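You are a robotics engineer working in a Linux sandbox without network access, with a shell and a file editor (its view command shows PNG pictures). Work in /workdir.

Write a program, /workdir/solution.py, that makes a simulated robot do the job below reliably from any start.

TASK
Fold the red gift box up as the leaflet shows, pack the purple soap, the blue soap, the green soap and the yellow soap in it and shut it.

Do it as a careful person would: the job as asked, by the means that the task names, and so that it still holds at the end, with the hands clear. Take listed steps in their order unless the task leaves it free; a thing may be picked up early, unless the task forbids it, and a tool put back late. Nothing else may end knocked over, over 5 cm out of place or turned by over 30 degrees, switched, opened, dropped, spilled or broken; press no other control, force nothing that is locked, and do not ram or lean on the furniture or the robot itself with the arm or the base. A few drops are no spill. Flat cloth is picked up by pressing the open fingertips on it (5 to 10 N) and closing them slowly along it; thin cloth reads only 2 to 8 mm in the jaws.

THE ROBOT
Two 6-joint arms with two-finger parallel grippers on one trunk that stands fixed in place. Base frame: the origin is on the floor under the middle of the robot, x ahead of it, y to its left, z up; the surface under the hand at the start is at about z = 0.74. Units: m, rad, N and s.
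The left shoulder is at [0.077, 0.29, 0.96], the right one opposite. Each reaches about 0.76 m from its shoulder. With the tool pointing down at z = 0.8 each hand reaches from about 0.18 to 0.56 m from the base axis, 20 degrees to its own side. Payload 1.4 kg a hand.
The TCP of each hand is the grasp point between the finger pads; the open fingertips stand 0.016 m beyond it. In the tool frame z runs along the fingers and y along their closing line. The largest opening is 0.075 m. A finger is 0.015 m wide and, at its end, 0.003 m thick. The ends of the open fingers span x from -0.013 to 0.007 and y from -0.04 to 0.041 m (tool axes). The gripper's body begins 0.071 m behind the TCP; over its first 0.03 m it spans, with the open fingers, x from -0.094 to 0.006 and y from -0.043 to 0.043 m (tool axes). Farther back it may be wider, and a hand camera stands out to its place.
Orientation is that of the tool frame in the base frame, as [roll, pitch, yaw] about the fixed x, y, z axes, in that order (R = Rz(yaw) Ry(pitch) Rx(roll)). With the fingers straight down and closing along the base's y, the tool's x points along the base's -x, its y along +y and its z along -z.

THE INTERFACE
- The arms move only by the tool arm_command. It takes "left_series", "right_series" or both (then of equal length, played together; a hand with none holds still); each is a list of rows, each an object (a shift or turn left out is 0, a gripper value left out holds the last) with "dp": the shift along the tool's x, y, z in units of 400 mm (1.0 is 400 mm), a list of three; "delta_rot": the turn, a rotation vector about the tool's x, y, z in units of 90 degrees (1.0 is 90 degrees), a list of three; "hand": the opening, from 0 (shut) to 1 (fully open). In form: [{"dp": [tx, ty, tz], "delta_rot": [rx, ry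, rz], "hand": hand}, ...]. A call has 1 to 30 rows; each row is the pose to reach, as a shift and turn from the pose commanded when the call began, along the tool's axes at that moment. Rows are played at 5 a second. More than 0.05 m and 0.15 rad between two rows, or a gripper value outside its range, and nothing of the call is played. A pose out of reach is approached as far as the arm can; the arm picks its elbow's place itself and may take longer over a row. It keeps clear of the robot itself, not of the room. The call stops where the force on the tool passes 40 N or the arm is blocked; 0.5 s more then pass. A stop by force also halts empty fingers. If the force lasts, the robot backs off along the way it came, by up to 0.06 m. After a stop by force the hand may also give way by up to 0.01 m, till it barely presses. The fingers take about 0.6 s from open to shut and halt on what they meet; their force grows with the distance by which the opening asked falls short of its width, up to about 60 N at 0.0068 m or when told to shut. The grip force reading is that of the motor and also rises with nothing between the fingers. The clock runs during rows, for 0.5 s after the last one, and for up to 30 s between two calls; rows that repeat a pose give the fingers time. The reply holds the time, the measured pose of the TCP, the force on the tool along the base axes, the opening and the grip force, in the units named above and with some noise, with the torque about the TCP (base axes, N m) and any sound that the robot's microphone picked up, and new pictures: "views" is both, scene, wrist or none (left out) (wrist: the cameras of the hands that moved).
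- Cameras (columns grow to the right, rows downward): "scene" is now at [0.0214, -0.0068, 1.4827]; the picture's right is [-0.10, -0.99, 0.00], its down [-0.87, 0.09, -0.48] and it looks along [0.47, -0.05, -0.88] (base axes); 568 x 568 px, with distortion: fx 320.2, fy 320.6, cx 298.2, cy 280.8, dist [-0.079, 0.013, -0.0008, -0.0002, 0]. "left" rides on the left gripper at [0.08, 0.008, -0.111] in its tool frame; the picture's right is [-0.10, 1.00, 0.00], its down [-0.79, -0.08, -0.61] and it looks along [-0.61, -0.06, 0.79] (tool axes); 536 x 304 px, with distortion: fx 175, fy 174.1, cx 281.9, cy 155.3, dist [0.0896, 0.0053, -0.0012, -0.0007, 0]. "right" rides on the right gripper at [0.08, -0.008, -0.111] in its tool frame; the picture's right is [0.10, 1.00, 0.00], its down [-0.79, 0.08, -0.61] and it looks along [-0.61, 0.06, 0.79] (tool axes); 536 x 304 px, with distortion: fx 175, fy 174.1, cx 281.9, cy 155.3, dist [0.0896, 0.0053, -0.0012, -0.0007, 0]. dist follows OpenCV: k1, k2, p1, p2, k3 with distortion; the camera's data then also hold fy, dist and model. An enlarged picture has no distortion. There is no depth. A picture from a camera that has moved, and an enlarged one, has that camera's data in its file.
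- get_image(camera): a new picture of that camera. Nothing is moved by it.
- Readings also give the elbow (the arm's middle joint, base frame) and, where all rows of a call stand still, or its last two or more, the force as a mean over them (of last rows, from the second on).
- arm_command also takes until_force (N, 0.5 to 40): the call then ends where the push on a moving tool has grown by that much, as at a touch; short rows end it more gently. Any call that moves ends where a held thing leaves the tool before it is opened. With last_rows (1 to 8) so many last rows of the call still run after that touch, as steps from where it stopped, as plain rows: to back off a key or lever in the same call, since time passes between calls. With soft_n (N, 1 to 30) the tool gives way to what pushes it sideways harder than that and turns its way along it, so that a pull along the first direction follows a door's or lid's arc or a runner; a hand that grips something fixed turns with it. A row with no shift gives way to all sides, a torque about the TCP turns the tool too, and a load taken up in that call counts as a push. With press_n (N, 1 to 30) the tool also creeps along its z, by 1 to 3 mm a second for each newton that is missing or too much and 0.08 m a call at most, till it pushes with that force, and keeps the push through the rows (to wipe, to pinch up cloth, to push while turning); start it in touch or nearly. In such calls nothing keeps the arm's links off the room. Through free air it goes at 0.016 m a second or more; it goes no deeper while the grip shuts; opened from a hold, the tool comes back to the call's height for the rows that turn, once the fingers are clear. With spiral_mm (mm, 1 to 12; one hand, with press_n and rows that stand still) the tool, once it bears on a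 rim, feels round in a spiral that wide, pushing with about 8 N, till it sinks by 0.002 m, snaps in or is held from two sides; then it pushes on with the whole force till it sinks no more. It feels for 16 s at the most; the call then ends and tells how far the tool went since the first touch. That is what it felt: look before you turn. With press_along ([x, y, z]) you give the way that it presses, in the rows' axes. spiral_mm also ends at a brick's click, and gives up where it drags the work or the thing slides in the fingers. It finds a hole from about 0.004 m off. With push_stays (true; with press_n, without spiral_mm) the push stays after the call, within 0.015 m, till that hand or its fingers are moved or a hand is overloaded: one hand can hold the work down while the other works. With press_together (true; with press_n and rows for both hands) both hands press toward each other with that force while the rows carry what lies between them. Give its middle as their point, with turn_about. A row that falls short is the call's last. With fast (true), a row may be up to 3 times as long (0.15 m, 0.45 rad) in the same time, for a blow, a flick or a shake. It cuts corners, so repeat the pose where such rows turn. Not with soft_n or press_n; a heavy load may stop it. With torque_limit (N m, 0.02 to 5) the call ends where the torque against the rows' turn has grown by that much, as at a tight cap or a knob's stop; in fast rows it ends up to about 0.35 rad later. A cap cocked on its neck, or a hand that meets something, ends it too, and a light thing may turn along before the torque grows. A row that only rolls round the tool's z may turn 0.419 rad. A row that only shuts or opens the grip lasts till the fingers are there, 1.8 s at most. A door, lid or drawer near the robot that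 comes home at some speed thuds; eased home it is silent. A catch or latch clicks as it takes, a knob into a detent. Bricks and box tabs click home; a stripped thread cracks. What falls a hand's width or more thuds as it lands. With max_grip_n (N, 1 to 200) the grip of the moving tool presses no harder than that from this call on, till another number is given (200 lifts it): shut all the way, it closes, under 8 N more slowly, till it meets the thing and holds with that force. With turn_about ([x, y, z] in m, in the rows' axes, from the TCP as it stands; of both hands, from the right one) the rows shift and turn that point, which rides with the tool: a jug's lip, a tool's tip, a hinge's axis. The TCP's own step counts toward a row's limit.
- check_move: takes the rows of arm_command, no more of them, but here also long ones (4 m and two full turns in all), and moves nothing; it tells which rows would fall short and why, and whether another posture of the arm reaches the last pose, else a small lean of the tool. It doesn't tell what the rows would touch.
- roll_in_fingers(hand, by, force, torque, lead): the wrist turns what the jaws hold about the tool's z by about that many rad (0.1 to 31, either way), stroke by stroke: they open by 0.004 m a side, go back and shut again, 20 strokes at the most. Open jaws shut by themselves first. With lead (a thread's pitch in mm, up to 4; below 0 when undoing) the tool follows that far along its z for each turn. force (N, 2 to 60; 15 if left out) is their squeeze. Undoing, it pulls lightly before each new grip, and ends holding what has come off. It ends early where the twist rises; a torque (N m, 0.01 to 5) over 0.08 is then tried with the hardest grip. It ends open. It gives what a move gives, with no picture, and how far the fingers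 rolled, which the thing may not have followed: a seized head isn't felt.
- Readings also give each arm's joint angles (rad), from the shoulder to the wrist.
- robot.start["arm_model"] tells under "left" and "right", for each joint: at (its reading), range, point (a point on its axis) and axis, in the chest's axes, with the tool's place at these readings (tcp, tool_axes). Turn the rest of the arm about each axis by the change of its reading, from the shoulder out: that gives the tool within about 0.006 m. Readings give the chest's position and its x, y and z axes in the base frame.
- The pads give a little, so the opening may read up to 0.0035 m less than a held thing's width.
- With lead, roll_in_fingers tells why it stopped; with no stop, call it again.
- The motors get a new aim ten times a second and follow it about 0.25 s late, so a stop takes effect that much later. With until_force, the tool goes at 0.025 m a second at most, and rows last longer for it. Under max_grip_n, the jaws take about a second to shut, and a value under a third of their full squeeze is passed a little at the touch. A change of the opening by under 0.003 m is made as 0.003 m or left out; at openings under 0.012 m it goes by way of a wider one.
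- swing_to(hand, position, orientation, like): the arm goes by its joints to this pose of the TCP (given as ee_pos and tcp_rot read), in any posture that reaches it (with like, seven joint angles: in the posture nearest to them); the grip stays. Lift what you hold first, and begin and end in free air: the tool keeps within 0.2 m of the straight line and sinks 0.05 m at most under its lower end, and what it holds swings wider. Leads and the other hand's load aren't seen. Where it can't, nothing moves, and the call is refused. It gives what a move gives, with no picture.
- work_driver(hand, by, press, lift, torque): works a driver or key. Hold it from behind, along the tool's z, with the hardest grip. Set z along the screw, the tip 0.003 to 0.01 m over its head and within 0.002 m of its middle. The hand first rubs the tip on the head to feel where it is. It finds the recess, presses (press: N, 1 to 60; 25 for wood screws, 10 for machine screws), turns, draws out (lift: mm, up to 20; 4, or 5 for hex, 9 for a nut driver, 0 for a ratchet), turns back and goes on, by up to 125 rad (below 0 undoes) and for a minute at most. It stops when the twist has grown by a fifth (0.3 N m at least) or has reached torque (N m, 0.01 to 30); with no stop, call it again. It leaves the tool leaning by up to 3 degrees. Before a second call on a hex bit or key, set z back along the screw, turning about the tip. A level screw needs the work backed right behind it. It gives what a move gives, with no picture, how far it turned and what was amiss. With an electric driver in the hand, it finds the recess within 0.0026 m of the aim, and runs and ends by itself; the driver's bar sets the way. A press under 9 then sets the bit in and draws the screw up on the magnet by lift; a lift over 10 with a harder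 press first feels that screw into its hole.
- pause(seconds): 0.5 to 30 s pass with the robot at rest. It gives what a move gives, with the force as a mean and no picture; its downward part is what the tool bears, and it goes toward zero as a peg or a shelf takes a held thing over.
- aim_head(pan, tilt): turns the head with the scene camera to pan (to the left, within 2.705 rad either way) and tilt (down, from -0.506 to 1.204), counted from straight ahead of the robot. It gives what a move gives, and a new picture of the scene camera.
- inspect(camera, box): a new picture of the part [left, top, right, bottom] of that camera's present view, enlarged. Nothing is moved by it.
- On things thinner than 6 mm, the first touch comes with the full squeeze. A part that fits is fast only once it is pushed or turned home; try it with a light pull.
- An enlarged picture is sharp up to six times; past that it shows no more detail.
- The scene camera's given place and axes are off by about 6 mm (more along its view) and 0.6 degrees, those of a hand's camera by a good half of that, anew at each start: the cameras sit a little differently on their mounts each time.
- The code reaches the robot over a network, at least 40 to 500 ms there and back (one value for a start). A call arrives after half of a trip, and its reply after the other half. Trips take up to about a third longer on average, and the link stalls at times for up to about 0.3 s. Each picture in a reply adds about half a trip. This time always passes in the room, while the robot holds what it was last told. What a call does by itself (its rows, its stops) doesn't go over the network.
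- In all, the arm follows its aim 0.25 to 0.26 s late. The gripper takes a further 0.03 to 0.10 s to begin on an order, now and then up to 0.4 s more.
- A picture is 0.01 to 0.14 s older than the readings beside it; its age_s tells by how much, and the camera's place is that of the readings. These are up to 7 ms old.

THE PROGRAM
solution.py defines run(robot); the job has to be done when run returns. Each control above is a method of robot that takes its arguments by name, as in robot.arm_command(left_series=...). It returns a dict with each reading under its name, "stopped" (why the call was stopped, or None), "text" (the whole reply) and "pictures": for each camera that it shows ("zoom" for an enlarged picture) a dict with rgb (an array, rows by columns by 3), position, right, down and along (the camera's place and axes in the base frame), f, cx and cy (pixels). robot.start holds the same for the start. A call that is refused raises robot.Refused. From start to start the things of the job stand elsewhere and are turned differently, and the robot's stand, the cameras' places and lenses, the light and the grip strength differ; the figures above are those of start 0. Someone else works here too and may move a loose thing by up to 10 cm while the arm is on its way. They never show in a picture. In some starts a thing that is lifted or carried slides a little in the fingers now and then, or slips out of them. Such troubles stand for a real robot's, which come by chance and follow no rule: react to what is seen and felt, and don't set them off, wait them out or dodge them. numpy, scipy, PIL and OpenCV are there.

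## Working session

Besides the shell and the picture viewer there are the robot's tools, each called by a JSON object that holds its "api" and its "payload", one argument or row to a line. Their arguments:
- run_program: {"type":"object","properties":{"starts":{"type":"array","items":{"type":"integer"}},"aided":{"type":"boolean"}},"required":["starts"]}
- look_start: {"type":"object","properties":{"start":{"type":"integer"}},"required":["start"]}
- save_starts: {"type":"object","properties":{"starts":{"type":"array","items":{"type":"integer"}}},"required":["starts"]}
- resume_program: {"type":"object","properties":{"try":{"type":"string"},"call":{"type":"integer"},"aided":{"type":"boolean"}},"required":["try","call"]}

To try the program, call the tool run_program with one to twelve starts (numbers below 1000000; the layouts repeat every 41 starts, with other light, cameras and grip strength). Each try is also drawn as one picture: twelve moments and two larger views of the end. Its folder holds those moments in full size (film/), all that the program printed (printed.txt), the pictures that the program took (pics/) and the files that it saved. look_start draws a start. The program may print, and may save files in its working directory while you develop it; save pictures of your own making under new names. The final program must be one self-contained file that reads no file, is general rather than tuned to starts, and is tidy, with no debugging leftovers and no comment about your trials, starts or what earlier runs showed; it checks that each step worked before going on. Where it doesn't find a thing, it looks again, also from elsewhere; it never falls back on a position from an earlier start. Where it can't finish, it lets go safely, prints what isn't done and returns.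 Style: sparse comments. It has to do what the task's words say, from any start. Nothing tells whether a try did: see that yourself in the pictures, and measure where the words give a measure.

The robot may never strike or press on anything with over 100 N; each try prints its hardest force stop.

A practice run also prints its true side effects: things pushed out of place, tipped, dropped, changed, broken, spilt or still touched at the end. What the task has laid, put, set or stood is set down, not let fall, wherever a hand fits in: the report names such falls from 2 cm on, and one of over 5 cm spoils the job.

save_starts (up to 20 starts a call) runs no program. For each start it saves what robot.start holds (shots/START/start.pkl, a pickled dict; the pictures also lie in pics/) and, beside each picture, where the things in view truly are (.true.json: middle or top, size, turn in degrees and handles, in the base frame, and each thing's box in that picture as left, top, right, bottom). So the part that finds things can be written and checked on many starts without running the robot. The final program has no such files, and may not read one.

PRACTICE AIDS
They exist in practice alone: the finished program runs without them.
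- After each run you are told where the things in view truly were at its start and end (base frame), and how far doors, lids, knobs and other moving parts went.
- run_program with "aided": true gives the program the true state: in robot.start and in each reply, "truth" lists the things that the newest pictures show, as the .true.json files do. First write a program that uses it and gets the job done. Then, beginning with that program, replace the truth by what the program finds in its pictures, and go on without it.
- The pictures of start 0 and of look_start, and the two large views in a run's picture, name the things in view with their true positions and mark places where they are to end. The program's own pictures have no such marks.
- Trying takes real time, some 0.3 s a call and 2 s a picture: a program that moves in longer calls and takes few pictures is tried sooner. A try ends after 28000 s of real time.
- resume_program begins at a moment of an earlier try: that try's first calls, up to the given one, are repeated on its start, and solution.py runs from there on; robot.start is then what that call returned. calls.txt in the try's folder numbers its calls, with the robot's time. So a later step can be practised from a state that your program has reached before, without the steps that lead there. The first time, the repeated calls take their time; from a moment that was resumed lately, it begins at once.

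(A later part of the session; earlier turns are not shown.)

```bash
cd /workdir && cat src/k_fold.py src/m_main.py
```

```text
class Stroke:
    """Plays one way of a path for each hand; the first hand leads. The readings tell how far its soft arm lags,
    and its force is adjusted to that."""

    def __init__(self, rig, place, *parts):
        self.rig, (self.hand, self.work, _) = rig, parts[0]
        self.helpers = [who for who, _, _ in parts[1:]]
        self.poses = {who: place @ path.poses[way] for who, path, way in parts}
        self.loads = {who: loads_at(place, path.loads[way]) for who, path, way in parts}
        self.openings = {who: path.openings for who, path, _ in parts}
        self.done, self.extra, self.grip = 1, np.zeros(3), 200

    def get_set(self):
        for who in self.helpers + [self.hand]:
            if not self.rig.travel(who, self.poses[who][0], self.openings[who][0]):
                raise Stopped

    def miss(self, hand=None):
        return (self.poses[hand or self.hand][self.done - 1] - self.rig.where(hand or self.hand))[:3, 3]

    def advance(self, end):
        pushing = self.loads[self.hand].any(1)
        lasting = np.cumprod(pushing[self.done:end])[:, None]
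        rows = {}
        for who in self.poses:
            poses, loads, openings = (v[who][self.done:end] for v in (self.poses, self.loads, self.openings))
            extra = self.extra * lasting * (1 if who == self.hand else -LEVEL)
            rows[who] = list(zip(self.rig.loaded(who, poses, loads[:, :3] + extra, loads[:, 3:]), openings))
        self.grip = self.work.grips.get(self.done, self.grip)
        if not self.rig.play(rows, max_grip_n=self.grip):
            raise Stopped
        self.done, self.extra = end, self.extra * lasting[-1]
        for who in self.helpers:
            if np.linalg.norm(self.miss(who)[:2]) > 0.012:
                raise Stopped
            self.bear(who)

    def bear(self, hand):
        """Lifts or lowers a hand a little that doesn't bear down as hard as it should."""
        wanted = -self.loads[hand][self.done - 1, 2]
        excess = self.rig.reply[hand + "_force"][2] - wanted - 2
        if wanted > 3:
            self.rig.trim[hand] += UP * (excess - np.clip(excess, -2, 2)) / 4500

    def steer(self, tolerance):
        end, axes = self.done, self.work.steered[self.done]
        push = self.loads[self.hand][end - 1, :3] * axes
        for attempt in range(4):
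            miss = self.miss() * axes
            if not push.any() and np.linalg.norm(miss) > 0.018:
                raise Stopped
            if push.any():
                self.extra += 0.8 * self.rig.force_for(self.hand, self.poses[self.hand][end - 1], miss)
                self.extra *= 8 / max(8, np.linalg.norm(self.extra))
            else:
                self.rig.trim[self.hand] = np.clip(self.rig.trim[self.hand] + 0.8 * miss, -0.015, 0.015)
            lag = miss @ unit(push) if push.any() else 2 * np.linalg.norm(miss)
            if attempt == 3 and lag > 0.014:
                raise Stopped
            if attempt == 3 or lag < tolerance:
                return
            self.done -= 1
            self.advance(end)

    def latch(self):
        """While the leading hand holds the double wall, the other bears down on its top till the tabs click home."""
        rig, helper = self.rig, self.helpers[0]
        for across, force in ((0, 22), (-4, 24), (4, 24), (-8, 26), (8, 26), (-2, 28), (2, 28)):
            if not rig.clicks:
                press(rig, helper, shifted(self.poses[helper][self.done], across * MM * rig.box.T[:3, 1]), force)
        self.done += 2
        rig.travel(helper, self.poses[helper][self.done])

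    def play(self):
        work, last = self.work, len(self.work.boxes)
        while self.done < last:
            self.advance(min(stop for stop in (*work.marks, *work.steered, *work.grips, last) if stop > self.done))
            mark, miss = work.marks.get(self.done), self.miss()
            if (mark == "held" and np.linalg.norm(miss[:2]) > 0.016) or (mark == "press" and miss[2] > 0.011):
                raise Stopped
            if mark == "table":
                self.poses[self.hand] = shifted(self.poses[self.hand], -np.clip(miss[2], -0.008, 0.008) * UP)
            if mark == "press":
                self.bear(self.hand)
            if mark == "latch":
                self.latch()
            if self.done in work.steered:
                self.steer(0.002 if mark == "deepest" else 0.008)


def perform(rig, job, hand, way, helpers_way):
    """Plays a job with both hands, unless the box has moved by the time they are ready."""
    stroke = Stroke(rig, rig.box.place, (hand, job.work, way), (OTHER[hand], job.helper, helpers_way))
    rig.clicks = 0
    try:
        stroke.get_set()
        if box_still_there(rig):
            stroke.play()
            rig.box = rig.box.but(job.after)
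    except Stopped:
        rig.back_off(hand, OTHER[hand])


def press(rig, hand, start, force, shift=0 * UP, friction=0.4):
    """Shut fingertips bear down on a thing, and draw it along the table if a shift is given."""
    path, end = Path(np.zeros(1)), shifted(start, shift)

    def row(T, height=0, force=(0, 0, 0), **more):
        path.add(shifted(T, height * UP)[None], 0, None, force, **more)

    row(start, 0.022)
    row(start, 0.012)
    row(start, 0.005, steer=EVERY_WAY)
    row(start, 0, -0.4 * force * UP, mark="press", times=2)
    for share in (0.6, 0.8):
        row(start, 0, -share * force * UP)
    row(start, 0, -force * UP, mark="press", times=2)
    if shift.any():
        pull = force * (friction * unit(shift) - UP)
        for i, T in enumerate(between(start, end, 0.012)):
            row(T, 0, pull, mark="press" if i % 4 == 3 else None)
        row(end, 0, pull, mark="deepest", steer=LEVEL)
    row(end, 0, -force * UP)
    for height in (0, 0.012, 0.022):
        row(end, height)
    stroke = Stroke(rig, np.eye(4), (hand, path.stack(), 0))
    try:
        stroke.get_set()
        stroke.play()
    except Stopped:
        rig.back_off(hand)


def drag_blank(rig, goal):
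    shift = goal[:3, 3] - rig.box.place[:3, 3]
    spots = rig.rng.uniform(-1, 1, (800, 1)) * 0.04 * unit(shift) + rig.box.point(0, 0, 3)
    poses = resting(spots, leaning(rig.rng, len(spots), 45))
    options = []
    for hand in SIDE:
        merit = np.minimum(*(rig.merit(hand, shifted(poses, d), 0, touching=True) for d in (0 * shift, shift)))
        value = np.minimum(merit, 12) - lean_of(poses) / 8
        options.append((value.max(), hand, np.argmax(value)))
    _, hand, k = max(options)
    press(rig, hand, poses[k], 11, shift)
    rig.box = rig.box.but(T=goal @ HOME)


def ways_between(start, goal):
    """Ways for the box to slide: straight, or with the turn made earlier or later."""
    d = gap(start, goal)
    n = int(max(np.linalg.norm(d[:3]) / 0.02, abs(d[5]) / 0.07)) + 4
    t = np.linspace(0, 1, n)
    return [pose(start[:3, 3] + np.outer(shift, d[:3]), turn(np.outer(spin, d[3:])) @ start[:3, :3])
            for shift, spin in ((t, t), (t, t ** 3), (t ** 3, t), (t ** 0.4, t ** 4), (t ** 4, t ** 0.4))]


def way_for_box(room, box, goal, soaps):
    """The clearest of those ways and its clearance."""
    rim = rim_of(box.but(T=HOME))
    blocks = room.fixtures + ROBOT_BLOCKS[1:] + list(soaps)
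    ways = ways_between(box.place, goal)
    spare = [min(0.015, distances(np.array([apply(T, rim) for T in way[1:]]), blocks).min()) for way in ways]
    return ways[np.argmax(spare)], max(spare)


def wall_grips(box):
    """Ways to take the box at HOME by an upright wall."""
    grips, likings = [], []
    flip, tilt, along = every((1, -1), TILTS, (-0.04, 0, 0.04))
    for name in ("side+", "side-", "front") if folded(box, "inner") else ("side+", "side-"):
        if 55 < box.angles[name] < 110:
            F = box.but(T=HOME).frames[name]
            R = frame(-F[:3, 0], flip[:, None] * F[:3, 1]) @ turn(tilt[:, None] * DEG * EY)
            height = 0.027 + 0.007 * np.abs(np.sin(tilt * DEG))
            grips.append(pose(apply(F, np.c_[height, along, 0 * along + 0.0034 * (name == "front")]), R))
            likings.append(-np.abs(tilt) / 15 - np.abs(along) * 20)
    return np.concatenate(grips), np.concatenate(likings)


def tow_box(rig, goal):
    """Takes the box by a wall and slides it as far toward the goal as one hand can."""
    way = way_for_box(rig.room, rig.box, goal, rig.room.soap_blocks(rig.inside()))[0]
    grips, liking = wall_grips(rig.box)
    options = []
    for hand in SIDE:
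        merit = rig.merit(hand, shifted(way[0] @ grips, 0.04 * UP), 0.03)
        for n, place in enumerate(way):
            box = rig.box.but(T=place @ HOME)
            merit = np.minimum(merit, rig.merit(hand, place @ grips, 0.025, box, False, rig.inside() if n else (), True) + 3)
            value = np.where(merit > 2, np.minimum(merit, 10) + liking + 40 * n / len(way), -99)
            options.append((value.max(), hand, np.argmax(value), n))
    value, hand, k, n = max(options)
    if value < -90 or n < 1:
        raise Failed("no hand can move the box")
    first, last = way[0] @ grips[k], way[n] @ grips[k]
    rig.travel(hand, shifted(first, 0.04 * UP), 0.025)
    if box_still_there(rig):
        rows = [shifted(first, 0.02 * UP), first, first] + [(first, 0)] * 3 + list(way[1:n + 1] @ grips[k])
        rows += [last] * 2 + [(last, 0.022)] * 3 + [shifted(last, 0.02 * UP), shifted(last, 0.045 * UP)]
        if not rig.play({hand: rows}):
            rig.back_off(hand)
        rig.note(rig.box.but(T=way[n] @ HOME))
    rig.stand_aside(hand)


def move_box(rig, goal):
    lag = np.zeros(6)
    for attempt in range(4):
        (tow_box if can_turn(rig.box) else drag_blank)(rig, nudged(goal, lag))
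        expected = rig.box.place
        see_box(rig)
        d = gap(rig.box.place, goal)
        if np.linalg.norm(d[:2]) < 0.012 and (abs(d[5]) < 4 * DEG or not can_turn(rig.box)):
            return
        lag = np.clip(gap(rig.box.place, expected) * [1, 1, 0, 0, 0, 0.2], -0.02, 0.02) * [1, 1, 0, 0, 0, 5]


def nominal_jobs():
    box, jobs = Box(HOME), {}
    for name, make in MAKERS.items():
        while not folded(box, name):
            jobs[name] = make(box, name, np.random.default_rng(0))
            box = box.but(jobs[name].after)
    return jobs


def plan_places(rig, jobs):
    """Goes through all jobs in thought, as if the soaps were not there. Gives for each job the box before it
    and the points that the box and the fingers will pass."""
    box, plan, names = rig.box, {}, list(jobs)
    while names:
        pair = [name for name in names[:2] if name[:-1] == names[0][:-1]]
        ways = {name: best_way(rig, jobs[name], box.place, thorough=True) for name in pair}
        name, passed = next((name for name in pair if ways[name][0] >= GOOD), None), []
        if name is None:
            name = names[0]
            place = find_place(rig, [jobs[name] for name in names], box)
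            if place is None:
                raise Failed(f"there is no place on the table where the {name} can be folded")
            passed += [box.but(T=T @ HOME).footprint() for T in way_for_box(rig.room, box, place, ())[0]]
            box = box.but(T=place @ HOME)
            ways[name] = best_way(rig, jobs[name], place, thorough=True)
        job, (_, _, way, helpers_way) = jobs[name], ways[name]
        for path, k in ((job.work, way), (job.helper, helpers_way)):
            passed.append(hand_spheres(box.place @ path.poses[k], path.openings).reshape(-1, 3))
        passed = np.concatenate(passed + [box.footprint()])
        plan[name], box = (box, passed[passed[:, 2] < TABLE + 0.04]), box.but(job.after)
        names.remove(name)
    return plan
ENOUGH = {"side": 80, "front ear": 68, "front": 22, "back ear": 89, "wing": 88, "flap": 52, "back": 19}
MAKERS = {name: make for make, names in STAGES for name in names}


def folded(box, name, tries=0):
    angles = box.angles
    if name == "inner":
        return angles["front"] > 80 and angles["rim"] + angles["inner"] > 165
    if name == "lid":
        return angles["back"] + angles["lid"] >= 23 - 2 * min(tries, 3)
    if name == "shut":
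        return angles["back"] > 80 and angles["back"] + angles["lid"] > 173
    return angles[name] >= ENOUGH[name.rstrip("+-")] - 3 * min(tries, 3)


def get_ready(rig, name, jobs, plan, tried=()):
    """Clears the way, and moves the box if the job can't be done well where it is. Returns the job and how to do it."""
    ahead = list(plan)[list(plan).index(name):]
    for attempt in range(4):
        if name != "shut":
            later = np.concatenate([plan[n][1] for n in ahead[:-1]])
            clear_the_table(rig, plan[name][1], later, plan["shut"][0].but(T=plan["back"][0].T))
        job = MAKERS[name](rig.box.but(T=HOME), name, np.random.default_rng(len(tried)))
        for R in tried:
            job.work.liking -= 2 * np.exp(-((job.work.attitudes() - R) ** 2).sum((1, 2)) / 0.3)
        soaps = rig.room.soap_blocks(rig.inside())
        score, *way = best_way(rig, job, rig.box.place, soaps, True)
        if score >= GOOD - 4 * attempt and way[0]:
            return job, way

        def allowed(place):
            return way_for_box(rig.room, rig.box, place, soaps)[1] > 0.003

        place = plan[name][0].place
        if attempt or not allowed(place) or best_way(rig, job, place, soaps, True)[0] < max(GOOD - 2, score + 1):
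            place = find_place(rig, [job] + [jobs[n] for n in ahead[1:]], rig.box, soaps, allowed)
        if place is not None and np.abs(gap(place, rig.box.place) * [1, 1, 0, 0, 0, 0.2]).max() > 0.012:
            move_box(rig, place)
    raise Failed(f"there is no way to fold the {name}")


def fold(rig, name, jobs, plan):
    tried = []
    while not folded(rig.box, name, len(tried)):
        if len(tried) == 9:
            raise Failed(f"the {name} does not stay folded")
        job, (hand, way, helpers_way) = get_ready(rig, name, jobs, plan, tried)
        earlier = {name: rig.box.angles[name] for name in job.after}
        perform(rig, job, hand, way, helpers_way)
        look(rig, earlier)
        tried.append(job.work.attitudes()[way])


def do_the_job(rig):
    survey(rig)
    look(rig)
    for hand in SIDE:
        calibrate(rig, hand)
    jobs = nominal_jobs()
    plan = plan_places(rig, jobs)
    for name in list(plan)[:-1]:
        fold(rig, name, jobs, plan)
    pack(rig)
    fold(rig, "shut", jobs, plan)


def run(robot):
    rig = Rig(robot)
    try:
        do_the_job(rig)
        print("The box is folded, packed and shut.")
    except (Failed, robot.Refused) as trouble:
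        print(f"Not done: {trouble}.")
        rig.back_off(*SIDE)
```

{"api": "resume_program", "payload": {
  "try": "088_start41",
  "call": 251,
  "aided": true
}}

```text
start 41: the program ran to its end; ended at 618 s after 80 calls; force stops 0; side effects: gift box front is still touched; gift box inner is still touched; picture: runs/090_start41/film.png
truly, at the start (base frame, m): red gift box middle [0.401, -0.169, 0.741], turned 145.0 degrees; soap middle [0.552, 0.159, 0.75], turned -144.0 degrees; red gift box inside top [0.4, -0.17, 0.743], turned 145.0 degrees; soap middle [0.399, 0.144, 0.75], turned 167.0 degrees; soap middle [0.341, 0.048, 0.75], turned -33.0 degrees; soap middle [0.546, 0.067, 0.75], turned -100.0 degrees; red gift box back wall middle [0.337, -0.259, 0.741], turned to -0.0 degrees (shut 90.0, open 0.0); red gift box right back ear middle [0.243, -0.192, 0.741], turned to 0.0 degrees (shut 90.0, open 0.0); red gift box right side middle [0.307, -0.102, 0.741], turned to 0.0 degrees (shut 90.0, open 0.0); red gift box left back ear middle [0.432, -0.326, 0.741], turned to 0.0 degrees (shut 90.0, open 0.0); red gift box left side middle [0.496, -0.236, 0.741], turned to 0.0 degrees (shut 90.0, open 0.0); red gift box lid middle [0.276, -0.345, 0.741], turned to 0.0 degrees (shut 90.0, open 0.0); red gift box front wall middle [0.466, -0.079, 0.741], turned to -0.0 degrees (shut 90.0, open 0.0); red gift box right front ear middle [0.372, -0.01, 0.741], turned to -0.0 degrees (shut 90.0, open 0.0); red gift box right lid wing middle [0.188, -0.287, 0.741], turned to 0.0 degrees (shut 90.0, open 0.0); red gift box wall top middle [0.481, -0.056, 0.741], turned to -0.0 degrees (shut 90.0, open 0.0)
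truly, at the end (base frame, m): red gift box middle [0.195, 0.437, 0.885], turned -114.0 degrees; soap middle [0.552, 0.159, 0.75], turned -144.0 degrees; red gift box inside top [0.197, 0.437, 0.886], turned -114.0 degrees; soap middle [0.399, 0.144, 0.75], turned 167.0 degrees; soap middle [0.296, 0.242, 0.75], turned -14.0 degrees; soap middle [0.298, 0.091, 0.75], turned -63.0 degrees; red gift box right front ear middle [0.117, 0.431, 0.96], turned to 89.5 degrees (shut 90.0, open 0.0); red gift box front wall middle [0.138, 0.486, 0.936], turned to 88.9 degrees (shut 90.0, open 0.0); red gift box inner wall middle [0.152, 0.48, 0.937], turned to 111.9 degrees (shut 90.0, open 0.0); red gift box wall top middle [0.153, 0.489, 0.958], turned to 46.0 degrees (shut 90.0, open 0.0); red gift box right side middle [0.172, 0.363, 0.941], turned to 87.9 degrees (shut 90.0, open 0.0); red gift box left front ear middle [0.165, 0.537, 0.911], turned to 89.5 degrees (shut 90.0, open 0.0); red gift box left side middle [0.242, 0.519, 0.871], turned to 87.9 degrees (shut 90.0, open 0.0); red gift box right back ear middle [0.255, 0.302, 0.905], turned to -12.8 degrees (shut 90.0, open 0.0); red gift box back wall middle [0.282, 0.38, 0.846], turned to -1.3 degrees (shut 90.0, open 0.0); red gift box left back ear middle [0.33, 0.479, 0.827], turned to -36.6 degrees (shut 90.0, open 0.0)
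truly, parts that move: red gift box back wall turns from 90 (shut) to 0 (open) degrees: -0 at the start, -1.3 to 1.1 on the way, -1.3 at the end; red gift box right back ear turns from 90 (shut) to 0 (open) degrees: 0 at the start, -28.5 to 0.1 on the way, -12.8 at the end; red gift box right side turns from 90 (shut) to 0 (open) degrees: 0 at the start, 0 to 146.9 on the way, 87.9 at the end; red gift box left back ear turns from 90 (shut) to 0 (open) degrees: 0 at the start, -75.3 to 0.2 on the way, -36.6 at the end; red gift box left side turns from 90 (shut) to 0 (open) degrees: 0 at the start, 0 to 160.1 on the way, 87.9 at the end; red gift box lid turns from 90 (shut) to 0 (open) degrees: 0 at the start, -0.2 to 0.2 on the way, -0.1 at the end; red gift box front wall turns from 90 (shut) to 0 (open) degrees: -0 at the start, -0.2 to 91.4 on the way, 88.9 at the end; red gift box right front ear turns from 90 (shut) to 0 (open) degrees: -0 at the start, -22.8 to 147.7 on the way, 89.5 at the end
VIS[inner3/18] rollL !282:slip !285:slip !290:slip FAILED the box is not to be seen as it should stand | n=330 clock=610 t=602
```

```bash
cd /workdir && cat src/g_rig.py && cut -c1-260 runs/090_start41/log.txt | head -70
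```

```text
class Rig:
    """Moves the hands to true poses and keeps them clear of the room."""

    def __init__(self, robot):
        self.robot, self.reply = robot, robot.start
        self.arm = {hand: Arm(hand, robot.start) for hand in SIDE}
        self.asked = {hand: self.arm[hand].read(robot.start) for hand in SIDE}
        self.opening = {hand: robot.start[hand + "_opening"] for hand in SIDE}
        self.trim = {hand: np.zeros(3) for hand in SIDE}
        self.room, self.box, self.clicks, self.halted = Room(), None, 0, set()
        self.white = {camera: white_of(picture) for camera, picture in robot.start["pictures"].items()}
        self.scene, self.skew, self.last_look = None, np.eye(4), None
        self.rng = np.random.default_rng(0)

    def call(self, name, **arguments):
        reply = getattr(self.robot, name)(**arguments)
        if "left_ee_pos" in reply:
            self.reply = reply
        self.clicks += reply["text"].count("click")
        return reply

    def inside(self):
        return [name for name, T in self.room.soaps.items() if in_tray(self.box, T)]

    def note(self, box):
        """Notes how the box stands now; the soaps in it have gone along."""
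        for name in self.inside():
            self.room.soaps[name] = box.T @ inv(self.box.T) @ self.room.soaps[name]
        self.box = box

    def where(self, hand):
        """A load bends the joints further than their readings show."""
        arm = self.arm[hand]
        read = arm.read(self.reply)
        bent = joints(hand, self.asked[hand]) - joints(hand, read)
        return arm.at(arm.solve(arm.true(read)) - UNSEEN_GIVE * bent)

    def aim(self, hand):
        return shifted(self.arm[hand].true(self.asked[hand]), -self.trim[hand])

    def posture(self, hand):
        return self.arm[hand].solve(self.where(hand))

    def width(self, hand):
        return self.reply[hand + "_opening"]

    def body(self, hand):
        return spheres(hand, self.posture(hand), self.width(hand))

    def balls(self):
        return np.concatenate([np.c_[self.body(hand), RADII] for hand in SIDE])

    def loaded(self, hand, T, force, torque=(0, 0, 0)):
        """The pose to ask for so that the soft arm, standing at T, exerts this force and torque."""
        q = self.arm[hand].solve(T)
        return self.arm[hand].at(q + give(hand, q, np.concatenate(np.broadcast_arrays(force, torque), -1)))

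    def force_for(self, hand, T, shift):
        """The change of force that moves the fingertips so far."""
        return np.linalg.solve((self.loaded(hand, T, 0.1 * np.eye(3)) - self.loaded(hand, T, 0 * UP))[:, :3, 3], 0.1 * shift)

    def rows(self, hand, steps):
        start, out = self.asked[hand] @ inv(TIP), []
        for T, opening in steps:
            step = inv(start) @ T @ inv(TIP)
            out.append({"dp": (step[:3, 3] / 0.4).tolist(), "delta_rot": (rotvec(step) / (np.pi / 2)).tolist(),
                        "hand": float(np.clip(opening / JAWS, 0, 1))})
        return out

    def play(self, paths, **options):
        """Plays lists of poses, or of (pose, opening), for one hand or both. Tells whether all went through."""
        steps = {hand: [(self.asked[hand], self.opening[hand])] for hand in paths}
        for row in zip(*paths.values()):
            goals = {hand: item if isinstance(item, tuple) else (item, steps[hand][-1][1])
                     for hand, item in zip(paths, row)}
            ways = {hand: gap(steps[hand][-1][0], self.arm[hand].order(shifted(T, self.trim[hand])))
                    for hand, (T, _) in goals.items()}
            n = int(max(max(np.linalg.norm(d[:3]) / 0.046, np.linalg.norm(d[3:]) / 0.145) for d in ways.values())) + 1
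            for hand, d in ways.items():
                steps[hand] += [(nudged(steps[hand][-1][0], d * (i + 1) / n), goals[hand][1]) for i in range(n)]
        first, tries = 1, 0
        while first < max(map(len, steps.values())):
            part = {hand: steps[hand][first:first + 30] for hand in paths}
            leads = {hand: between(self.asked[hand], part[hand][0][0], 0.047, 0.147) for hand in paths}
            extra = max(map(len, leads.values())) - 1
            for hand in paths:
                lead = [leads[hand][min(i, len(leads[hand]) - 1)] for i in range(extra)]
                part[hand] = ([(T, part[hand][0][1]) for T in lead] + part[hand])[:30]
            reply = self.call("arm_command", **{h + "_series": self.rows(h, part[h]) for h in paths}, **options)
            cut = reply["stopped"] or "out of reach" in reply["text"] or "now the measured" in reply["text"]
            for hand in paths:
                self.asked[hand], self.opening[hand] = part[hand][-1]
                if cut:
                    self.asked[hand] = self.arm[hand].read(reply)
                    self.halted.add(hand)
            slip = re.search(r"row (\d+) [^\n]*held thing left", reply["text"])
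            if slip and tries < 4:
                first, tries = first + max(0, int(slip[1]) - 1 - extra), tries + 1
            elif cut:
                return False
            else:
                first += 30 - extra
        return True

    def move(self, hand, T, opening=None, step=0.04, rest=0, **options):
        opening = self.opening[hand] if opening is None else opening
        path = between(self.aim(hand), T, step, min(step * 5, 0.14)) + [T] * rest
        return self.play({hand: [(T, opening) for T in path]}, **options)

    def merit(self, hand, poses, opening, box=None, alone=False, without=(), touching=False):
        """Millimetres of room to spare for each pose."""
        q = self.arm[hand].solve(poses)
        merit = leeway(self.arm[hand].asked(q))
        able = merit > 0
        if not able.any():
            return merit
        others = [] if alone else [self.body(OTHER[hand])]
        spare = self.room.clearance(spheres(hand, q[able], opening), box or self.box, others, without, touching)
        merit[able] = np.minimum(merit[able], spare / MM)
        return merit

    def travel(self, hand, T, opening=None):
        """Goes to T by a clear way, and notes how far the arm sags there."""
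        opening = self.opening[hand] if opening is None else opening
        arm, other = self.arm[hand], self.body(OTHER[hand])
        if hand in self.halted:
            # After a stop, only a reading in free air tells what the arm is now told.
            self.asked[hand], self.trim[hand] = arm.read(self.reply), np.zeros(3)
            self.halted.remove(hand)
        widest = max(opening, self.width(hand))
        start, goal = arm.solve(self.aim(hand)), arm.solve(T)

        def spare(q):
            P = spheres(hand, q, widest)
            ahead = dot(P[:, N_HAND + 2] - P[:, -1], unit(P[:, -1] - [0.06, 0.3 * SIDE[hand], 0.96]))
            return np.minimum(self.room.clearance(P, self.box, [other]), ahead - 0.06)

        for margin in (0.02, 0.008, 0.0):
            way = find_way(start, goal, spare, margin, self.rng)
            if way:
                break
        else:
            raise Failed(f"there is no clear way for the {hand} hand")
        self.trim[hand] *= UP
        arrived = self.play({hand: [(pose, opening) for pose in poses_along(arm, way, 0.045)]})
        if arrived:
            self.trim[hand] = np.clip(self.trim[hand] + (T - self.where(hand))[:3, 3], -0.012, 0.012) * UP
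        return arrived

    def stand_aside(self, *hands):
        """Takes the hands where they hide least of the work from the head's camera."""
        sights = np.concatenate([self.box.corners()] + [np.tile(T[:3, 3], (5, 1)) for T in self.room.soaps.values()])
        for hand in hands or sorted(SIDE, key=lambda hand: -self.where(hand)[2, 3]):
            way, reach, z = every(np.arange(-10, 100, 15) * DEG, (0.16, 0.22, 0.28), (0.95, 1.02, 1.09))
            out = np.c_[np.cos(way), SIDE[hand] * np.sin(way), 0 * way]
            poses = pose([0.06, 0.3 * SIDE[hand], 0] + out * reach[:, None] + UP * z[:, None], frame(-UP, -out))
            q = self.arm[hand].solve(poses)
            hides = [hidden(self.scene.T[:3, 3], sights, np.c_[P, RADII + 0.03]).mean() for P in spheres(hand, q, JAWS)]
            merit = self.merit(hand, poses, JAWS)
            value = np.minimum(merit, 15) - 200 * (merit < 2) - 100 * np.array(hides) - 9 * (np.abs(way) < 0.3)
            best = np.argmax(value - 4 * np.abs(q - self.posture(hand)).max(1))
            if np.abs(q[best] - self.posture(hand)).max() > 0.1:
                self.travel(hand, poses[best])

    def back_off(self, *hands):
        """Lets go and lifts the hands straight up from wherever they have got to."""
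        for hand in hands:
            T = self.where(hand)
            opening = min(JAWS, self.width(hand) + 0.012) if self.width(hand) > 0.002 else 0
            self.play({hand: [(T, opening)] * 3 + [shifted(backed(T, d), 2 * d * UP) for d in (0.005, 0.012, 0.02)]},
                      max_grip_n=200)
  box 252 129,-133,-2 moved [-0.  0.] -0.0 err [-1. -1.] 0.2 [0.03]  front 40 rim 20 inner 3/18 side+ 78/78 fe+ 78 be+ -13/-13 side- 82/82 fe- 78 be- -38/-37
## VIS[inner3/18]
score 10.741908329015907
CK 252 before front t=444 clock=523
  job front left z [-0.5   0.   -0.87] x [ 0.9  0.  -0.5] p [ 46. -78.] | pin [-61.  65.] [ 0.04 -0.13 -0.99] from 40,20,3
     257 1  40,20,3 true 43,1,18,?,82,?,78 d [-1. -1.] w60 g0 e[-2 -1 -2] L[0 0 0] x[0 0 0] F[0 1 -1] t1 | e[-2 -1 2] F[-2 -1 0] t-1
     259 2  40,20,3 true 43,1,18,?,82,?,78 d [-1. -1.] w60 g0 e[-2 -1 -2] L[0 0 0] x[0 0 0] F[-1 1 -1] t1 | e[-1 -1 0] F[3 1 1] t-1
     261 3  40,20,3 true 43,1,18,?,82,78,78 d [-1. -1.] w60 g0 e[-1 -1 2] L[0 0 0] x[0 0 0] F[0 0 1] t1 | e[-1 -2 2] F[-2 -1 9] t-0
     263 4  40,20,3 true 43,1,18,?,82,78,78 d [-1. -1.] w60 g0 e[-1 -1 1] L[0 0 0] x[0 0 0] F[0 0 1] t1 | e[-1 -1 2] F[-3 -2 12] t0
     265 5  40,20,3 true 43,1,18,?,82,78,78 d [-1. -1.] w60 g0 e[-1 0 1] L[0 0 0] x[0 0 0] F[2 -2 0] t-1 | e[-1 -1 2] F[1 0 15] t0
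     267 6  64,20,3 true 66,3,20,?,82,83,85 d [-1. -1.] w60 g0 e[-1 2 1] L[0 1 0] x[0 0 0] F[2 -3 0] t-1 | e[-2 -1 2] F[-3 -2 18] t1
     269 7  89,20,14 true 91,6,25,78,82,91,91 d [-1. -1.] w60 g0 e[0 0 1] L[0 2 -1] x[0 0 0] F[1 -6 1] t-1 | e[-2 0 2] F[0 -1 23] t1
     271 8  90,30,32 true 91,17,42,78,82,95,98 d [-1. -1.] w60 g0 e[0 0 2] L[0 1 -3] x[0 0 0] F[1 -3 6] t-1 | e[-2 0 2] F[-2 -2 22] t1
     273 9  90,38,48 true 91,16,74,79,82,93,95 d [-1. -1.] w60 g0 e[-1 0 0] L[0 0 -4] x[0 0 0] F[1 0 6] t-1 | e[-2 0 1] F[-1 -1 22] t1
     275 10  90,44,64 true 91,12,89,80,82,92,93 d [-1. -1.] w55 g0 e[-3 -1 9] L[0 -1 -4] x[0 0 0] F[3 -2 18] t-1 | e[-3 0 1] F[0 -1 22] t2
     277 11  90,49,80 true 91,17,101,82,82,92,92 d [-1. -1.] w48 g0 e[-3 2 10] L[0 -3 -3] x[0 0 0] F[4 0 21] t-1 | e[-3 0 1] F[0 -1 22] t2
     279 12  90,53,98 true 89,20,109,83,83,90,90 d [-1. -1.] w35 g12 e[-6 12 10] L[0 -3 -2] x[0 0 0] F[4 1 17] t-1 | e[-3 0 1] F[-1 -1 21] t2
     281 13  90,90,90 true 91,27,115,85,85,91,91 d [-1. -1.] w28 g14 e[-7 2 13] L[0 0 0] x[0 0 0] F[6 -5 19] t-1 | e[-2 0 1] F[-2 -2 22] t2
  ! 282 stopped in row 1 (left hand): the held thing left the tool; the commanded pose is now the measured one
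     284 14  90,90,90 true 90,27,125,87,87,90,90 d [-1. -1.] w25 g2 e[-5 1 4] L[0 0 0] x[0 0 0] F[-2 3 3] t-1 | e[0 0 0] F[-1 -2 24] t3
  ! 285 stopped in row 1 (left hand): the held thing left the tool; the commanded pose is now the measured one
     287 15  90,90,90 true 90,38,124,87,87,90,90 d [-1. -1.] w18 g7 e[-5 2 4] L[0 0 0] x[0 0 0] F[-1 2 2] t-1 | e[0 0 1] F[-1 -1 24] t4
     289 16  90,90,90 true 90,38,124,87,87,90,90 d [-1. -1.] w18 g6 e[-5 2 4] L[0 0 0] x[0 0 0] F[0 -1 4] t-1 | e[-1 0 1] F[-1 -1 23] t4
  ! 290 stopped in row 1 (left hand): the held thing left the tool; the commanded pose is now the measured one
     292 17  90,90,90 true 90,50,122,88,88,90,90 d [-1. -1.] w12 g6 e[-5 2 2] L[0 0 0] x[0 0 0] F[3 -3 3] t-1 | e[-2 1 1] F[-3 -2 19] t4
     294 18  90,90,90 true 90,50,122,88,88,90,90 d [-1. -1.] w12 g5 e[-5 2 3] L[0 0 0] x[0 0 0] F[0 -1 3] t-1 | e[-1 1 1] F[0 -1 20] t4
     296 19  90,90,90 true 90,54,122,88,88,90,90 d [-1. -1.] w11 g8 e[-5 3 2] L[0 0 0] x[0 0 0] F[-2 1 2] t-1 | e[-1 1 1] F[-2 0 20] t4
     298 20  90,90,90 true 90,55,121,88,88,90,90 d [-1. -1.] w10 g7 e[-5 3 2] L[0 0 0] x[0 0 0] F[-1 1 1] t-1 | e[-1 1 1] F[-2 -2 21] t4
     300 21  90,90,90 true 90,56,121,88,88,90,90 d [-1. -1.] w10 g6 e[-5 3 2] L[0 0 0] x[0 0 0] F[0 1 1] t-1 | e[-1 1 1] F[-2 -1 20] t4
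     302 22  90,90,90 true 90,56,121,88,88,90,90 d [-1. -1.] w10 g6 e[-5 3 2] L[0 0 0] x[0 0 0] F[-1 1 1] t-1 | e[-1 1 1] F[-2 -2 20] t4
     304 23  90,90,90 true 90,56,121,88,88,90,90 d [-1. -1.] w10 g5 e[-5 3 2] L[0 0 0] x[0 0 0] F[-1 1 2] t-1 | e[-1 1 1] F[-1 -1 20] t4
     306 24  90,90,90 true 90,56,120,88,88,90,90 d [-1. -1.] w10 g6 e[-5 3 2] L[0 0 0] x[0 0 0] F[-1 0 2] t-1 | e[-1 1 1] F[-2 -1 20] t4
     308 25  90,90,90 true 90,56,120,88,88,90,90 d [-1. -1.] w10 g5 e[-5 3 2] L[0 0 0] x[0 0 0] F[-1 1 2] t-1 | e[-1 1 1] F[-1 -1 20] t4
     310 26  90,90,90 true 91,58,122,88,88,90,90 d [-1. -1.] w10 g4 e[-4 4 2] L[0 0 -3] x[0 0 0] F[0 -3 5] t-1 | e[-1 1 1] F[-1 -1 20] t4
     312 27  90,90,90 true 91,58,121,88,88,90,90 d [-1. -1.] w9 g28 e[-4 4 2] L[0 0 -3] x[0 0 0] F[-1 -1 4] t-1 | e[-1 1 1] F[-2 -1 20] t4
     314 28  90,90,90 true 91,58,121,88,88,90,90 d [-1. -1.] w9 g27 e[-4 4 2] L[0 0 -3] x[0 0 0] F[-1 -1 6] t-1 | e[-1 1 1] F[3 0 8] t4
     316 29  90,90,90 true 90,59,120,88,88,90,90 d [-1. -1.] w9 g27 e[-4 4 2] L[0 0 -3] x[0 0 0] F[0 -2 5] t-1 | e[3 1 0] F[-2 1 -1] t4
     318 30 latch 90,90,90 true 90,59,120,88,88,90,90 d [-1. -1.] w9 g27 e[-4 4 2] L[0 0 -3] x[0 0 0] F[0 0 7] t-1 | e[3 3 -1] F[0 -1 -1] t4
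## FAILED the box is not to be seen as it should stand
Traceback (most recent call last):
  File "solution.py", line 2664, in run
    try: MAIN(s); brief('DONE')
         ~~~~^^^
  File "solution.py", line 2680, in MAIN
    def MAIN(s): see_box(s); one(s,'inner')
                             ~~~^^^^^^^^^^^
  File "solution.py", line 2678, in one
    earlier={n:s.box.angles[n] for n in job.after}; perform(s,job,*way); see_box(s,earlier)
                                                                         ~~~~~~~^^^^^^^^^^^
  File "solution.py", line 2524, in <lambda>
    g=lambda *a,**k:f(old,*a,**k)
                    ~^^^^^^^^^^^^
  File "solution.py", line 2576, in _
    try: old(s,names)
         ~~~^^^^^^^^^
  File "solution.py", line 2524, in <lambda>
    g=lambda *a,**k:f(old,*a,**k)
                    ~^^^^^^^^^^^^
  File "solution.py", line 2562, in _
    try: return old(s,*a)
                ~~~^^^^^^
  File "solution.py", line 1749, in see_box
    raise Failed("the box is not to be seen as it should stand")
<run_path>.Failed: the box is not to be seen as it should stand

CK 330 end t=596 clock=610
```

```bash
cd /workdir && cat dev/harness.py; cat dev/x_run.py
```

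```text
import pickle,base64,time,traceback
np.set_printoptions(precision=3,suppress=True,linewidth=200)
NAMES={'right side':'side+','left side':'side-','right front ear':'front ear+','left front ear':'front ear-','right back ear':'back ear+','left back ear':'back ear-','front wall':'front','wall top':'rim','inner wall':'inner','back wall':'back','lid':'lid','right lid wing':'wing+','left lid wing':'wing-','lid flap':'flap'}
short=lambda n:n.replace('front ear','fe').replace('back ear','be')
LOGF=open('log.txt','w'); OBS=[]; BRIEF=[]; T_START=time.time()
def log(*a): print(*a,file=LOGF,flush=True)
def brief(s): BRIEF.append(s); log('##',s)
G=globals()
def hook(name,owner=None):
    def deco(f):
        old=getattr(owner,name) if owner else G.get(name)
        g=lambda *a,**k:f(old,*a,**k)
        if owner: setattr(owner,name,g)
        else: G[name]=g
    return deco
Rig.n=0; Rig.watch=None; Rig.truth=None
@hook('call',Rig)
def _(old,s,name,**k):
    r=old(s,name,**k); s.n+=1
    more=[l for l in r['text'].split('\n') if not l.startswith(('left_','right_','chest','head pan','clock')) and 'joints allow' not in l and not l.startswith('stops so far')]
    if more and name=='arm_command':
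        log('  !',s.n,' | '.join(more)[:260]); t=' '.join(more)
        BRIEF.append('!%d:'%s.n+('slip' if 'held thing' in t else 'reach' if 'out of reach' in t else 'stop' if r['stopped'] else t.replace('heard: ','')[:14]))
    if 'truth' in r and r.get('pictures'): s.truth=r['truth']
    return r
def true_box(s,prior):
    T={t['name'][13:] or 'box':t for t in s.truth if t['name'].startswith('red')}; A={NAMES[k]:v['now'] for k,v in T.items() if k in NAMES}; P=prior.T
    if 'box' in T: c=T['box']['centre']; P=lying(c[0],c[1],T['box']['yaw']*DEG)
    B=prior.but(A,P)
    if 'back' not in A and 'lid' in T:
        c=T['lid']['centre']; l=B.angles['lid']*DEG; y=apply(inv(P),c)[1]-0.0865
        B=B.but({'back':(np.arctan2(c[2]-0.7415,y)-np.arctan2(0.0816*np.sin(l),0.048+0.0816*np.cos(l)))/DEG})
    return B,set(A),T.get('box',{}).get('tilt',0)
def true_soaps(s): return [pose(t['centre'],turn([0,0,t['yaw']*DEG])) for t in s.truth if t['name']=='soap']
def fmt(B,names): return ','.join('%.0f'%B.angles[n] for n in names)
def keep(s,tag,pic,**more):
    OBS.append(dict(tag=tag,n=s.n,pic={**{k:v for k,v in pic.items() if k!='rgb'},'png':cv2.imencode('.png',pic['rgb'][:,:,::-1])[1].tobytes()},truth=s.truth,balls=s.balls(),skew=s.skew,white=s.white,room=pickle.dumps(s.room.__dict__),
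        prior=s.box and (s.box.T,s.box.angles),reply={k:v for k,v in s.reply.items() if k not in('pictures','truth')},arm={h:(s.arm[h].errors,s.arm[h].mount) for h in SIDE},**more))
TAG=['survey',()]
@hook('view_of')
def _(old,s,camera,picture=None):
    if picture is not None and camera!='scene': return old(s,camera,picture)
    picture=picture or picture_of(s,camera)
    keep(s,TAG[0],picture,camera=camera,names=TAG[1]); return old(s,camera,picture)
def picture_of(s,camera): return s.call('get_image',camera=camera)['pictures'][camera]
def tagged(name,tag):
    @hook(name)
    def _(old,s,*a):
        was=TAG[:]; TAG[:]=tag,a[0] if a else ()
        try: return old(s,*a)
        finally: TAG[:]=was
for _a in(('see_box','box'),('see_soaps','soaps'),('box_still_there','still'),('soap_offset','hover'),('calibrate','cal')): tagged(*_a)
Rig.world=np.eye(4)
@hook('survey')
def _(old,s):
    old(s); r=s.room; f=inv(r.edge)@r.leaflet[0][0]
    if s.truth: s.world=s.box.T@inv(true_box(s,s.box)[0].T)
    log('survey edge %.0f %.1f deep %.0f ends %.0f %.0f leaflet %.0f %.0f'%(r.edge[:3,3]@r.edge[:3,0]*1e3,np.arctan2(r.edge[1,0],r.edge[0,0])/DEG,r.deep*1e3,r.ends[0]*1e3,r.ends[1]*1e3,f[0,3]*1e3-100,f[1,3]*1e3),'skew',(gap(np.eye(4),s.skew)*1e3).round(),'world',(gap(inv(s.world)@s.box.T,s.box.T)*1e3).round())
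@hook('see_box')
def _(old,s,names=()):
    was=s.box; mf=[]; keepf=G['find_box']
    def fb(*a): r=keepf(*a); mf.append(round(float(r[1]),2)); return r
    G['find_box']=fb
    try: old(s,names)
    finally: G['find_box']=keepf
    B=s.box; d=gap(was.T,B.T); X,seen,tilt=true_box(s,B) if s.truth else (B,set(),0); e=gap(s.world@X.T,B.T)
    log('  box',s.n,edge_xy(s,B.T),'moved',(B.T[:3,:3].T@d[:3]*1e3).round()[:2],'%.1f'%(d[5]/DEG),'err',(e[:2]*1e3).round(),'%.1f'%(e[5]/DEG),mf,'tilt %s'%tilt if tilt else '',' '.join('%s %.0f%s'%(short(n),B.angles[n],'/%.0f'%X.angles[n] if n in seen else '') for n in CREASES if max(abs(B.angles[n]),abs(X.angles[n]))>1))
    names=list(names)
    if names: BRIEF[-1]+='='+fmt(B,names[:3] if 'side' not in names[0] else names[:1])
    bad=[short(n)+'%.0f/%.0f'%(B.angles[n],X.angles[n]) for n in seen if abs(B.angles[n]-X.angles[n])>9]
    if bad: brief('VIS[%s]'%' '.join(bad))
@hook('see_soaps')
def _(old,s):
    was=dict(s.room.soaps); old(s); S=true_soaps(s) if s.truth else []
    for n,T in s.room.soaps.items():
        m=np.linalg.norm(gap(was[n],T)[:2]) if n in was else 1; U=min(S+[T@pose([1,0,0])],key=lambda U:np.linalg.norm((s.world@U)[:2,3]-T[:2,3])); e=gap(s.world@U,T)
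        if m>0.006 or 0.006<np.linalg.norm(e[:3])<0.9: log('  soap',n,edge_xy(s,T),'moved %.0f'%(m*1e3),'err',(e[:3]*1e3).round(),'%.0f'%(wrap(e[5],np.pi)/DEG),[t['tilt'] for t in s.truth or [] if t['name']=='soap' and t['tilt']])
@hook('box_still_there')
def _(old,s):
    r=old(s)
    if not r: brief('boxmoved')
    return r
@hook('soap_offset')
def _(old,s,n,h):
    r=old(s,n,h); T=s.room.soaps[n]
    if r is None: brief('soapgone')
    else: d=gap(T,r@T); log('     offset',(T[:3,:3].T@d[:3]*1e3).round()[:2],'%.0f'%(d[5]/DEG))
    return r
CALS=[]
@hook('fit_camera')
def _(old,*a): r=old(*a); CALS.append(round(r[1]*1e3,1)); return r
@hook('calibrate')
def _(old,s,h):
    CALS.clear(); old(s,h); a=s.arm[h]
    log('cal',h,len(a.views),(a.errors[:6]/DEG).round(1),(a.errors[6:9]*1e3).round(1),(a.errors[12:]*1e3).round(1),'res',*[round(1e3*np.linalg.norm((a.camera(r)@inv(a.mount)-v@inv(a.mount))[:3,3]),1) for r,v in a.views],'mf',*CALS)
    brief('cal%d'%len(a.views))
def state(s): return pickle.dumps({**{k:v for k,v in s.__dict__.items() if k not in('robot','reply','arm','room','box','truth','watch','job','plan','scene','last_look')},'scene':{k:s.scene.__dict__[k] for k in('T','f','centre','dist','size')},'arm':{h:s.arm[h].__dict__ for h in SIDE},'room':s.room.__dict__,'box':(s.box.T,s.box.angles)})
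def checkpoint(s,tag):
    open(f'ck{s.n}.pkl','wb').write(state(s)); log('CK',s.n,tag,'t=%.0f clock=%.0f'%(time.time()-T_START,s.reply['clock'])); pickle.dump(OBS,open('obs.pkl','wb'))
def restore(s):
    d=pickle.loads(base64.b64decode(STATE))
    for h in SIDE: s.arm[h].__dict__.update(d['arm'][h])
    s.room.__dict__.update(d.pop('room')); s.box=Box(*d.pop('box')); d.pop('arm'); s.scene=View.__new__(View); s.scene.__dict__.update(d.pop('scene')); s.__dict__.update(d)
def where_in(s,h):
    B=s.box.T; W=inv(B)@s.where(h); return (W[:3,3]*1000+[0,0,1.5])
RAW=[]
@hook('advance',Stroke)
def _(old,k,end):
    s=k.rig; job=s.job; W=k.work; R=s.box.T[:3,:3].T; i=lambda v:' '.join('%d'%round(x) for x in v)
    for e in [*range(k.done+CHUNK,end,CHUNK),end]:
        old(k,e); miss=k.miss(); j=e-1; mark=W.marks.get(e,''); t=''; B=None
        if k.helpers and AIDED and (WATCH==2 and mark not in('table','press') and k.loads[k.hand][j].any() or WATCH and (mark in('held','deepest','squeezed','latch','ajar') or W.grips.get(e)==200) or WATCH==3):
            s.truth=None; picture_of(s,'scene'); tr=s.truth or []; B,seen,tilt=true_box(s,s.box) if tr else (s.box,set(),0)
            if not set(job.moving)<=seen: picture_of(s,k.hand); s.truth=tr+[x for x in s.truth or [] if x['name'] not in {y['name'] for y in tr}]; B,seen,tilt=true_box(s,s.box)
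            t='true %s d %s%s'%(','.join('%.0f'%B.angles[n] if n in seen else '?' for n in job.moving+[n for n in ALSO if n not in job.moving]),(R@(s.world@B.T-s.box.T)[:3,3]*1000).round()[:2],' tilt %s'%tilt if tilt else '')
        log('    ',s.n,j,mark,fmt(W.boxes[j],job.moving) if k.helpers else '',t,'w%.0f g%.0f e[%s] L[%s] x[%s] F[%s] t%.0f'%(s.width(k.hand)*1e3,s.reply[k.hand+'_grip_force'],i(-R@miss*1000),i(R@k.loads[k.hand][j,:3]),i(R@k.extra),i(R@s.reply[k.hand+'_force']),s.trim[k.hand][2]*1e3),
            *['| e[%s] F[%s] t%.0f'%(i(R@(s.where(o)-k.poses[o][j])[:3,3]*1000),i(R@s.reply[o+'_force']),s.trim[o][2]*1e3) for o in k.helpers])
Rig.job=None
@hook('perform')
def _(old,s,job,h,a,b):
    checkpoint(s,'before '+job.moving[0]); z=job.work.poses[a,len(job.work.boxes)//3]; p=job.helper.poses[b,9]
    log('  job',job.moving[0],h,'z',z[:3,2].round(2),'x',z[:3,0].round(1),'p',(z[:2,3]*1e3).round(),'| pin',(p[:2,3]*1e3).round(),p[:3,2].round(2),'from',fmt(s.box,job.moving))
    BRIEF.append(short('roll' if 'rim' in job.after and 'side+' in job.after else 'shut' if job.after.get('back',0)>60 else job.moving[0])+h[0].upper())
    s.job=job; old(s,job,h,a,b); s.job=None
def edge_xy(s,T): return '%.0f,%.0f,%.0f'%(*(apply(inv(s.room.edge),T[:3,3])[:2]*1e3),wrap(np.arctan2(T[1,0],T[0,0])-np.arctan2(s.room.edge[1,0],s.room.edge[0,0])-np.pi)/DEG)
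for _name in('tow_box','drag_blank'):
    @hook(_name)
    def _(old,s,goal,_name=_name): checkpoint(s,_name); log('  ',_name,edge_xy(s,s.box.T),'->',edge_xy(s,goal)); BRIEF.append(_name[:3]); old(s,goal)
@hook('carry')
def _(old,s,n,h,f,w,l,g):
    checkpoint(s,'carry'); log('  carry',n,h,edge_xy(s,s.room.soaps[n]),'->',edge_xy(s,g),'leans %.0f %.0f tip %.0f'%(lean_of(f),lean_of(l),np.arccos(min(1,g[2,2]))/DEG)); old(s,n,h,f,w,l,g)
    d=gap(g,s.room.soaps[n]); brief('%s%s(%.0f)'%('PK' if in_tray(s.box,g) else 'pk',h[0].upper(),np.linalg.norm(d[:2])*1e3)); log('     off',(g[:3,:3].T@d[:3]*1e3).round(),'%.0f'%(wrap(d[5],np.pi)/DEG))
@hook('press')
def _(old,s,h,T,f,shift=0*UP,mu=0.4):
    if shift.any(): log('  draw',h,(shift*1e3).round(),'lean %.0f'%lean_of(T)); return old(s,h,T,f,shift,mu)
    W=inv(s.box.T)@T; log('  press',h,(W[:3,3]*1e3).round(),'z',W[:3,2].round(2),'x',W[:3,0].round(2)); BRIEF.append('prs'); old(s,h,T,f)
    if AIDED: picture_of(s,'scene'); log('     true',fmt(true_box(s,s.box)[0],['front','rim','inner']))
@hook('draw_nearer')
def _(old,s,n):
    T=s.room.soaps[n]; r=old(s,n)
    if r: brief('draw(%.0f)'%(np.linalg.norm(gap(T,s.room.soaps[n])[:2])*1e3))
    return r
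@hook('plan_places')
def _(old,s,jobs):
    if 1: s.plan=old(s,{n:j for n,j in jobs.items() if not folded(s.box,n)})
    log('plan',[(short(n),edge_xy(s,P.T)) for n,(P,_) in s.plan.items()]); return s.plan
def run(robot):
    if STATE:
        for h in(*SIDE,'scene'): robot.start.setdefault('pictures',{}).setdefault(h,dict(position=[0,0,0],right=[1,0,0],down=[0,1,0],along=[0,0,1],rgb=np.uint8(np.random.rand(8,8,3)*200)))
    G['AIDED']='truth' in robot.start; s=Rig(robot)
    if STATE: restore(s); G['survey']=G['calibrate']=lambda *a:None
    try: MAIN(s); brief('DONE')
    except (Failed,robot.Refused) as e: brief('FAILED %s'%e); log(traceback.format_exc())
    except Exception: brief('ERROR '+traceback.format_exc()[-700:])
    if s.box: checkpoint(s,'end')
    if LOOK_AWAY:
        try: s.robot.aim_head(pan=2.6,tilt=-0.4)
        except Exception: pass
    print(' '.join(BRIEF),'| n=%d clock=%.0f t=%.0f'%(s.n,s.reply['clock'],time.time()-T_START))
CHUNK=99; LOOK_AWAY=False; WATCH=1; ALSO=[]; MAIN=lambda s:do_the_job(s)
WATCH=1; LOOK_AWAY=True
@hook('perform')
def _(old,s,job,h,a,b):
    roll='side+' in job.after and 'rim' in job.after; lid=job.after.get('back',0)>60
    G.update(ALSO=['front ear+','front ear-'] if roll else ['front','wing+','wing-','back ear+','back ear-'] if lid else []); old(s,job,h,a,b)
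```

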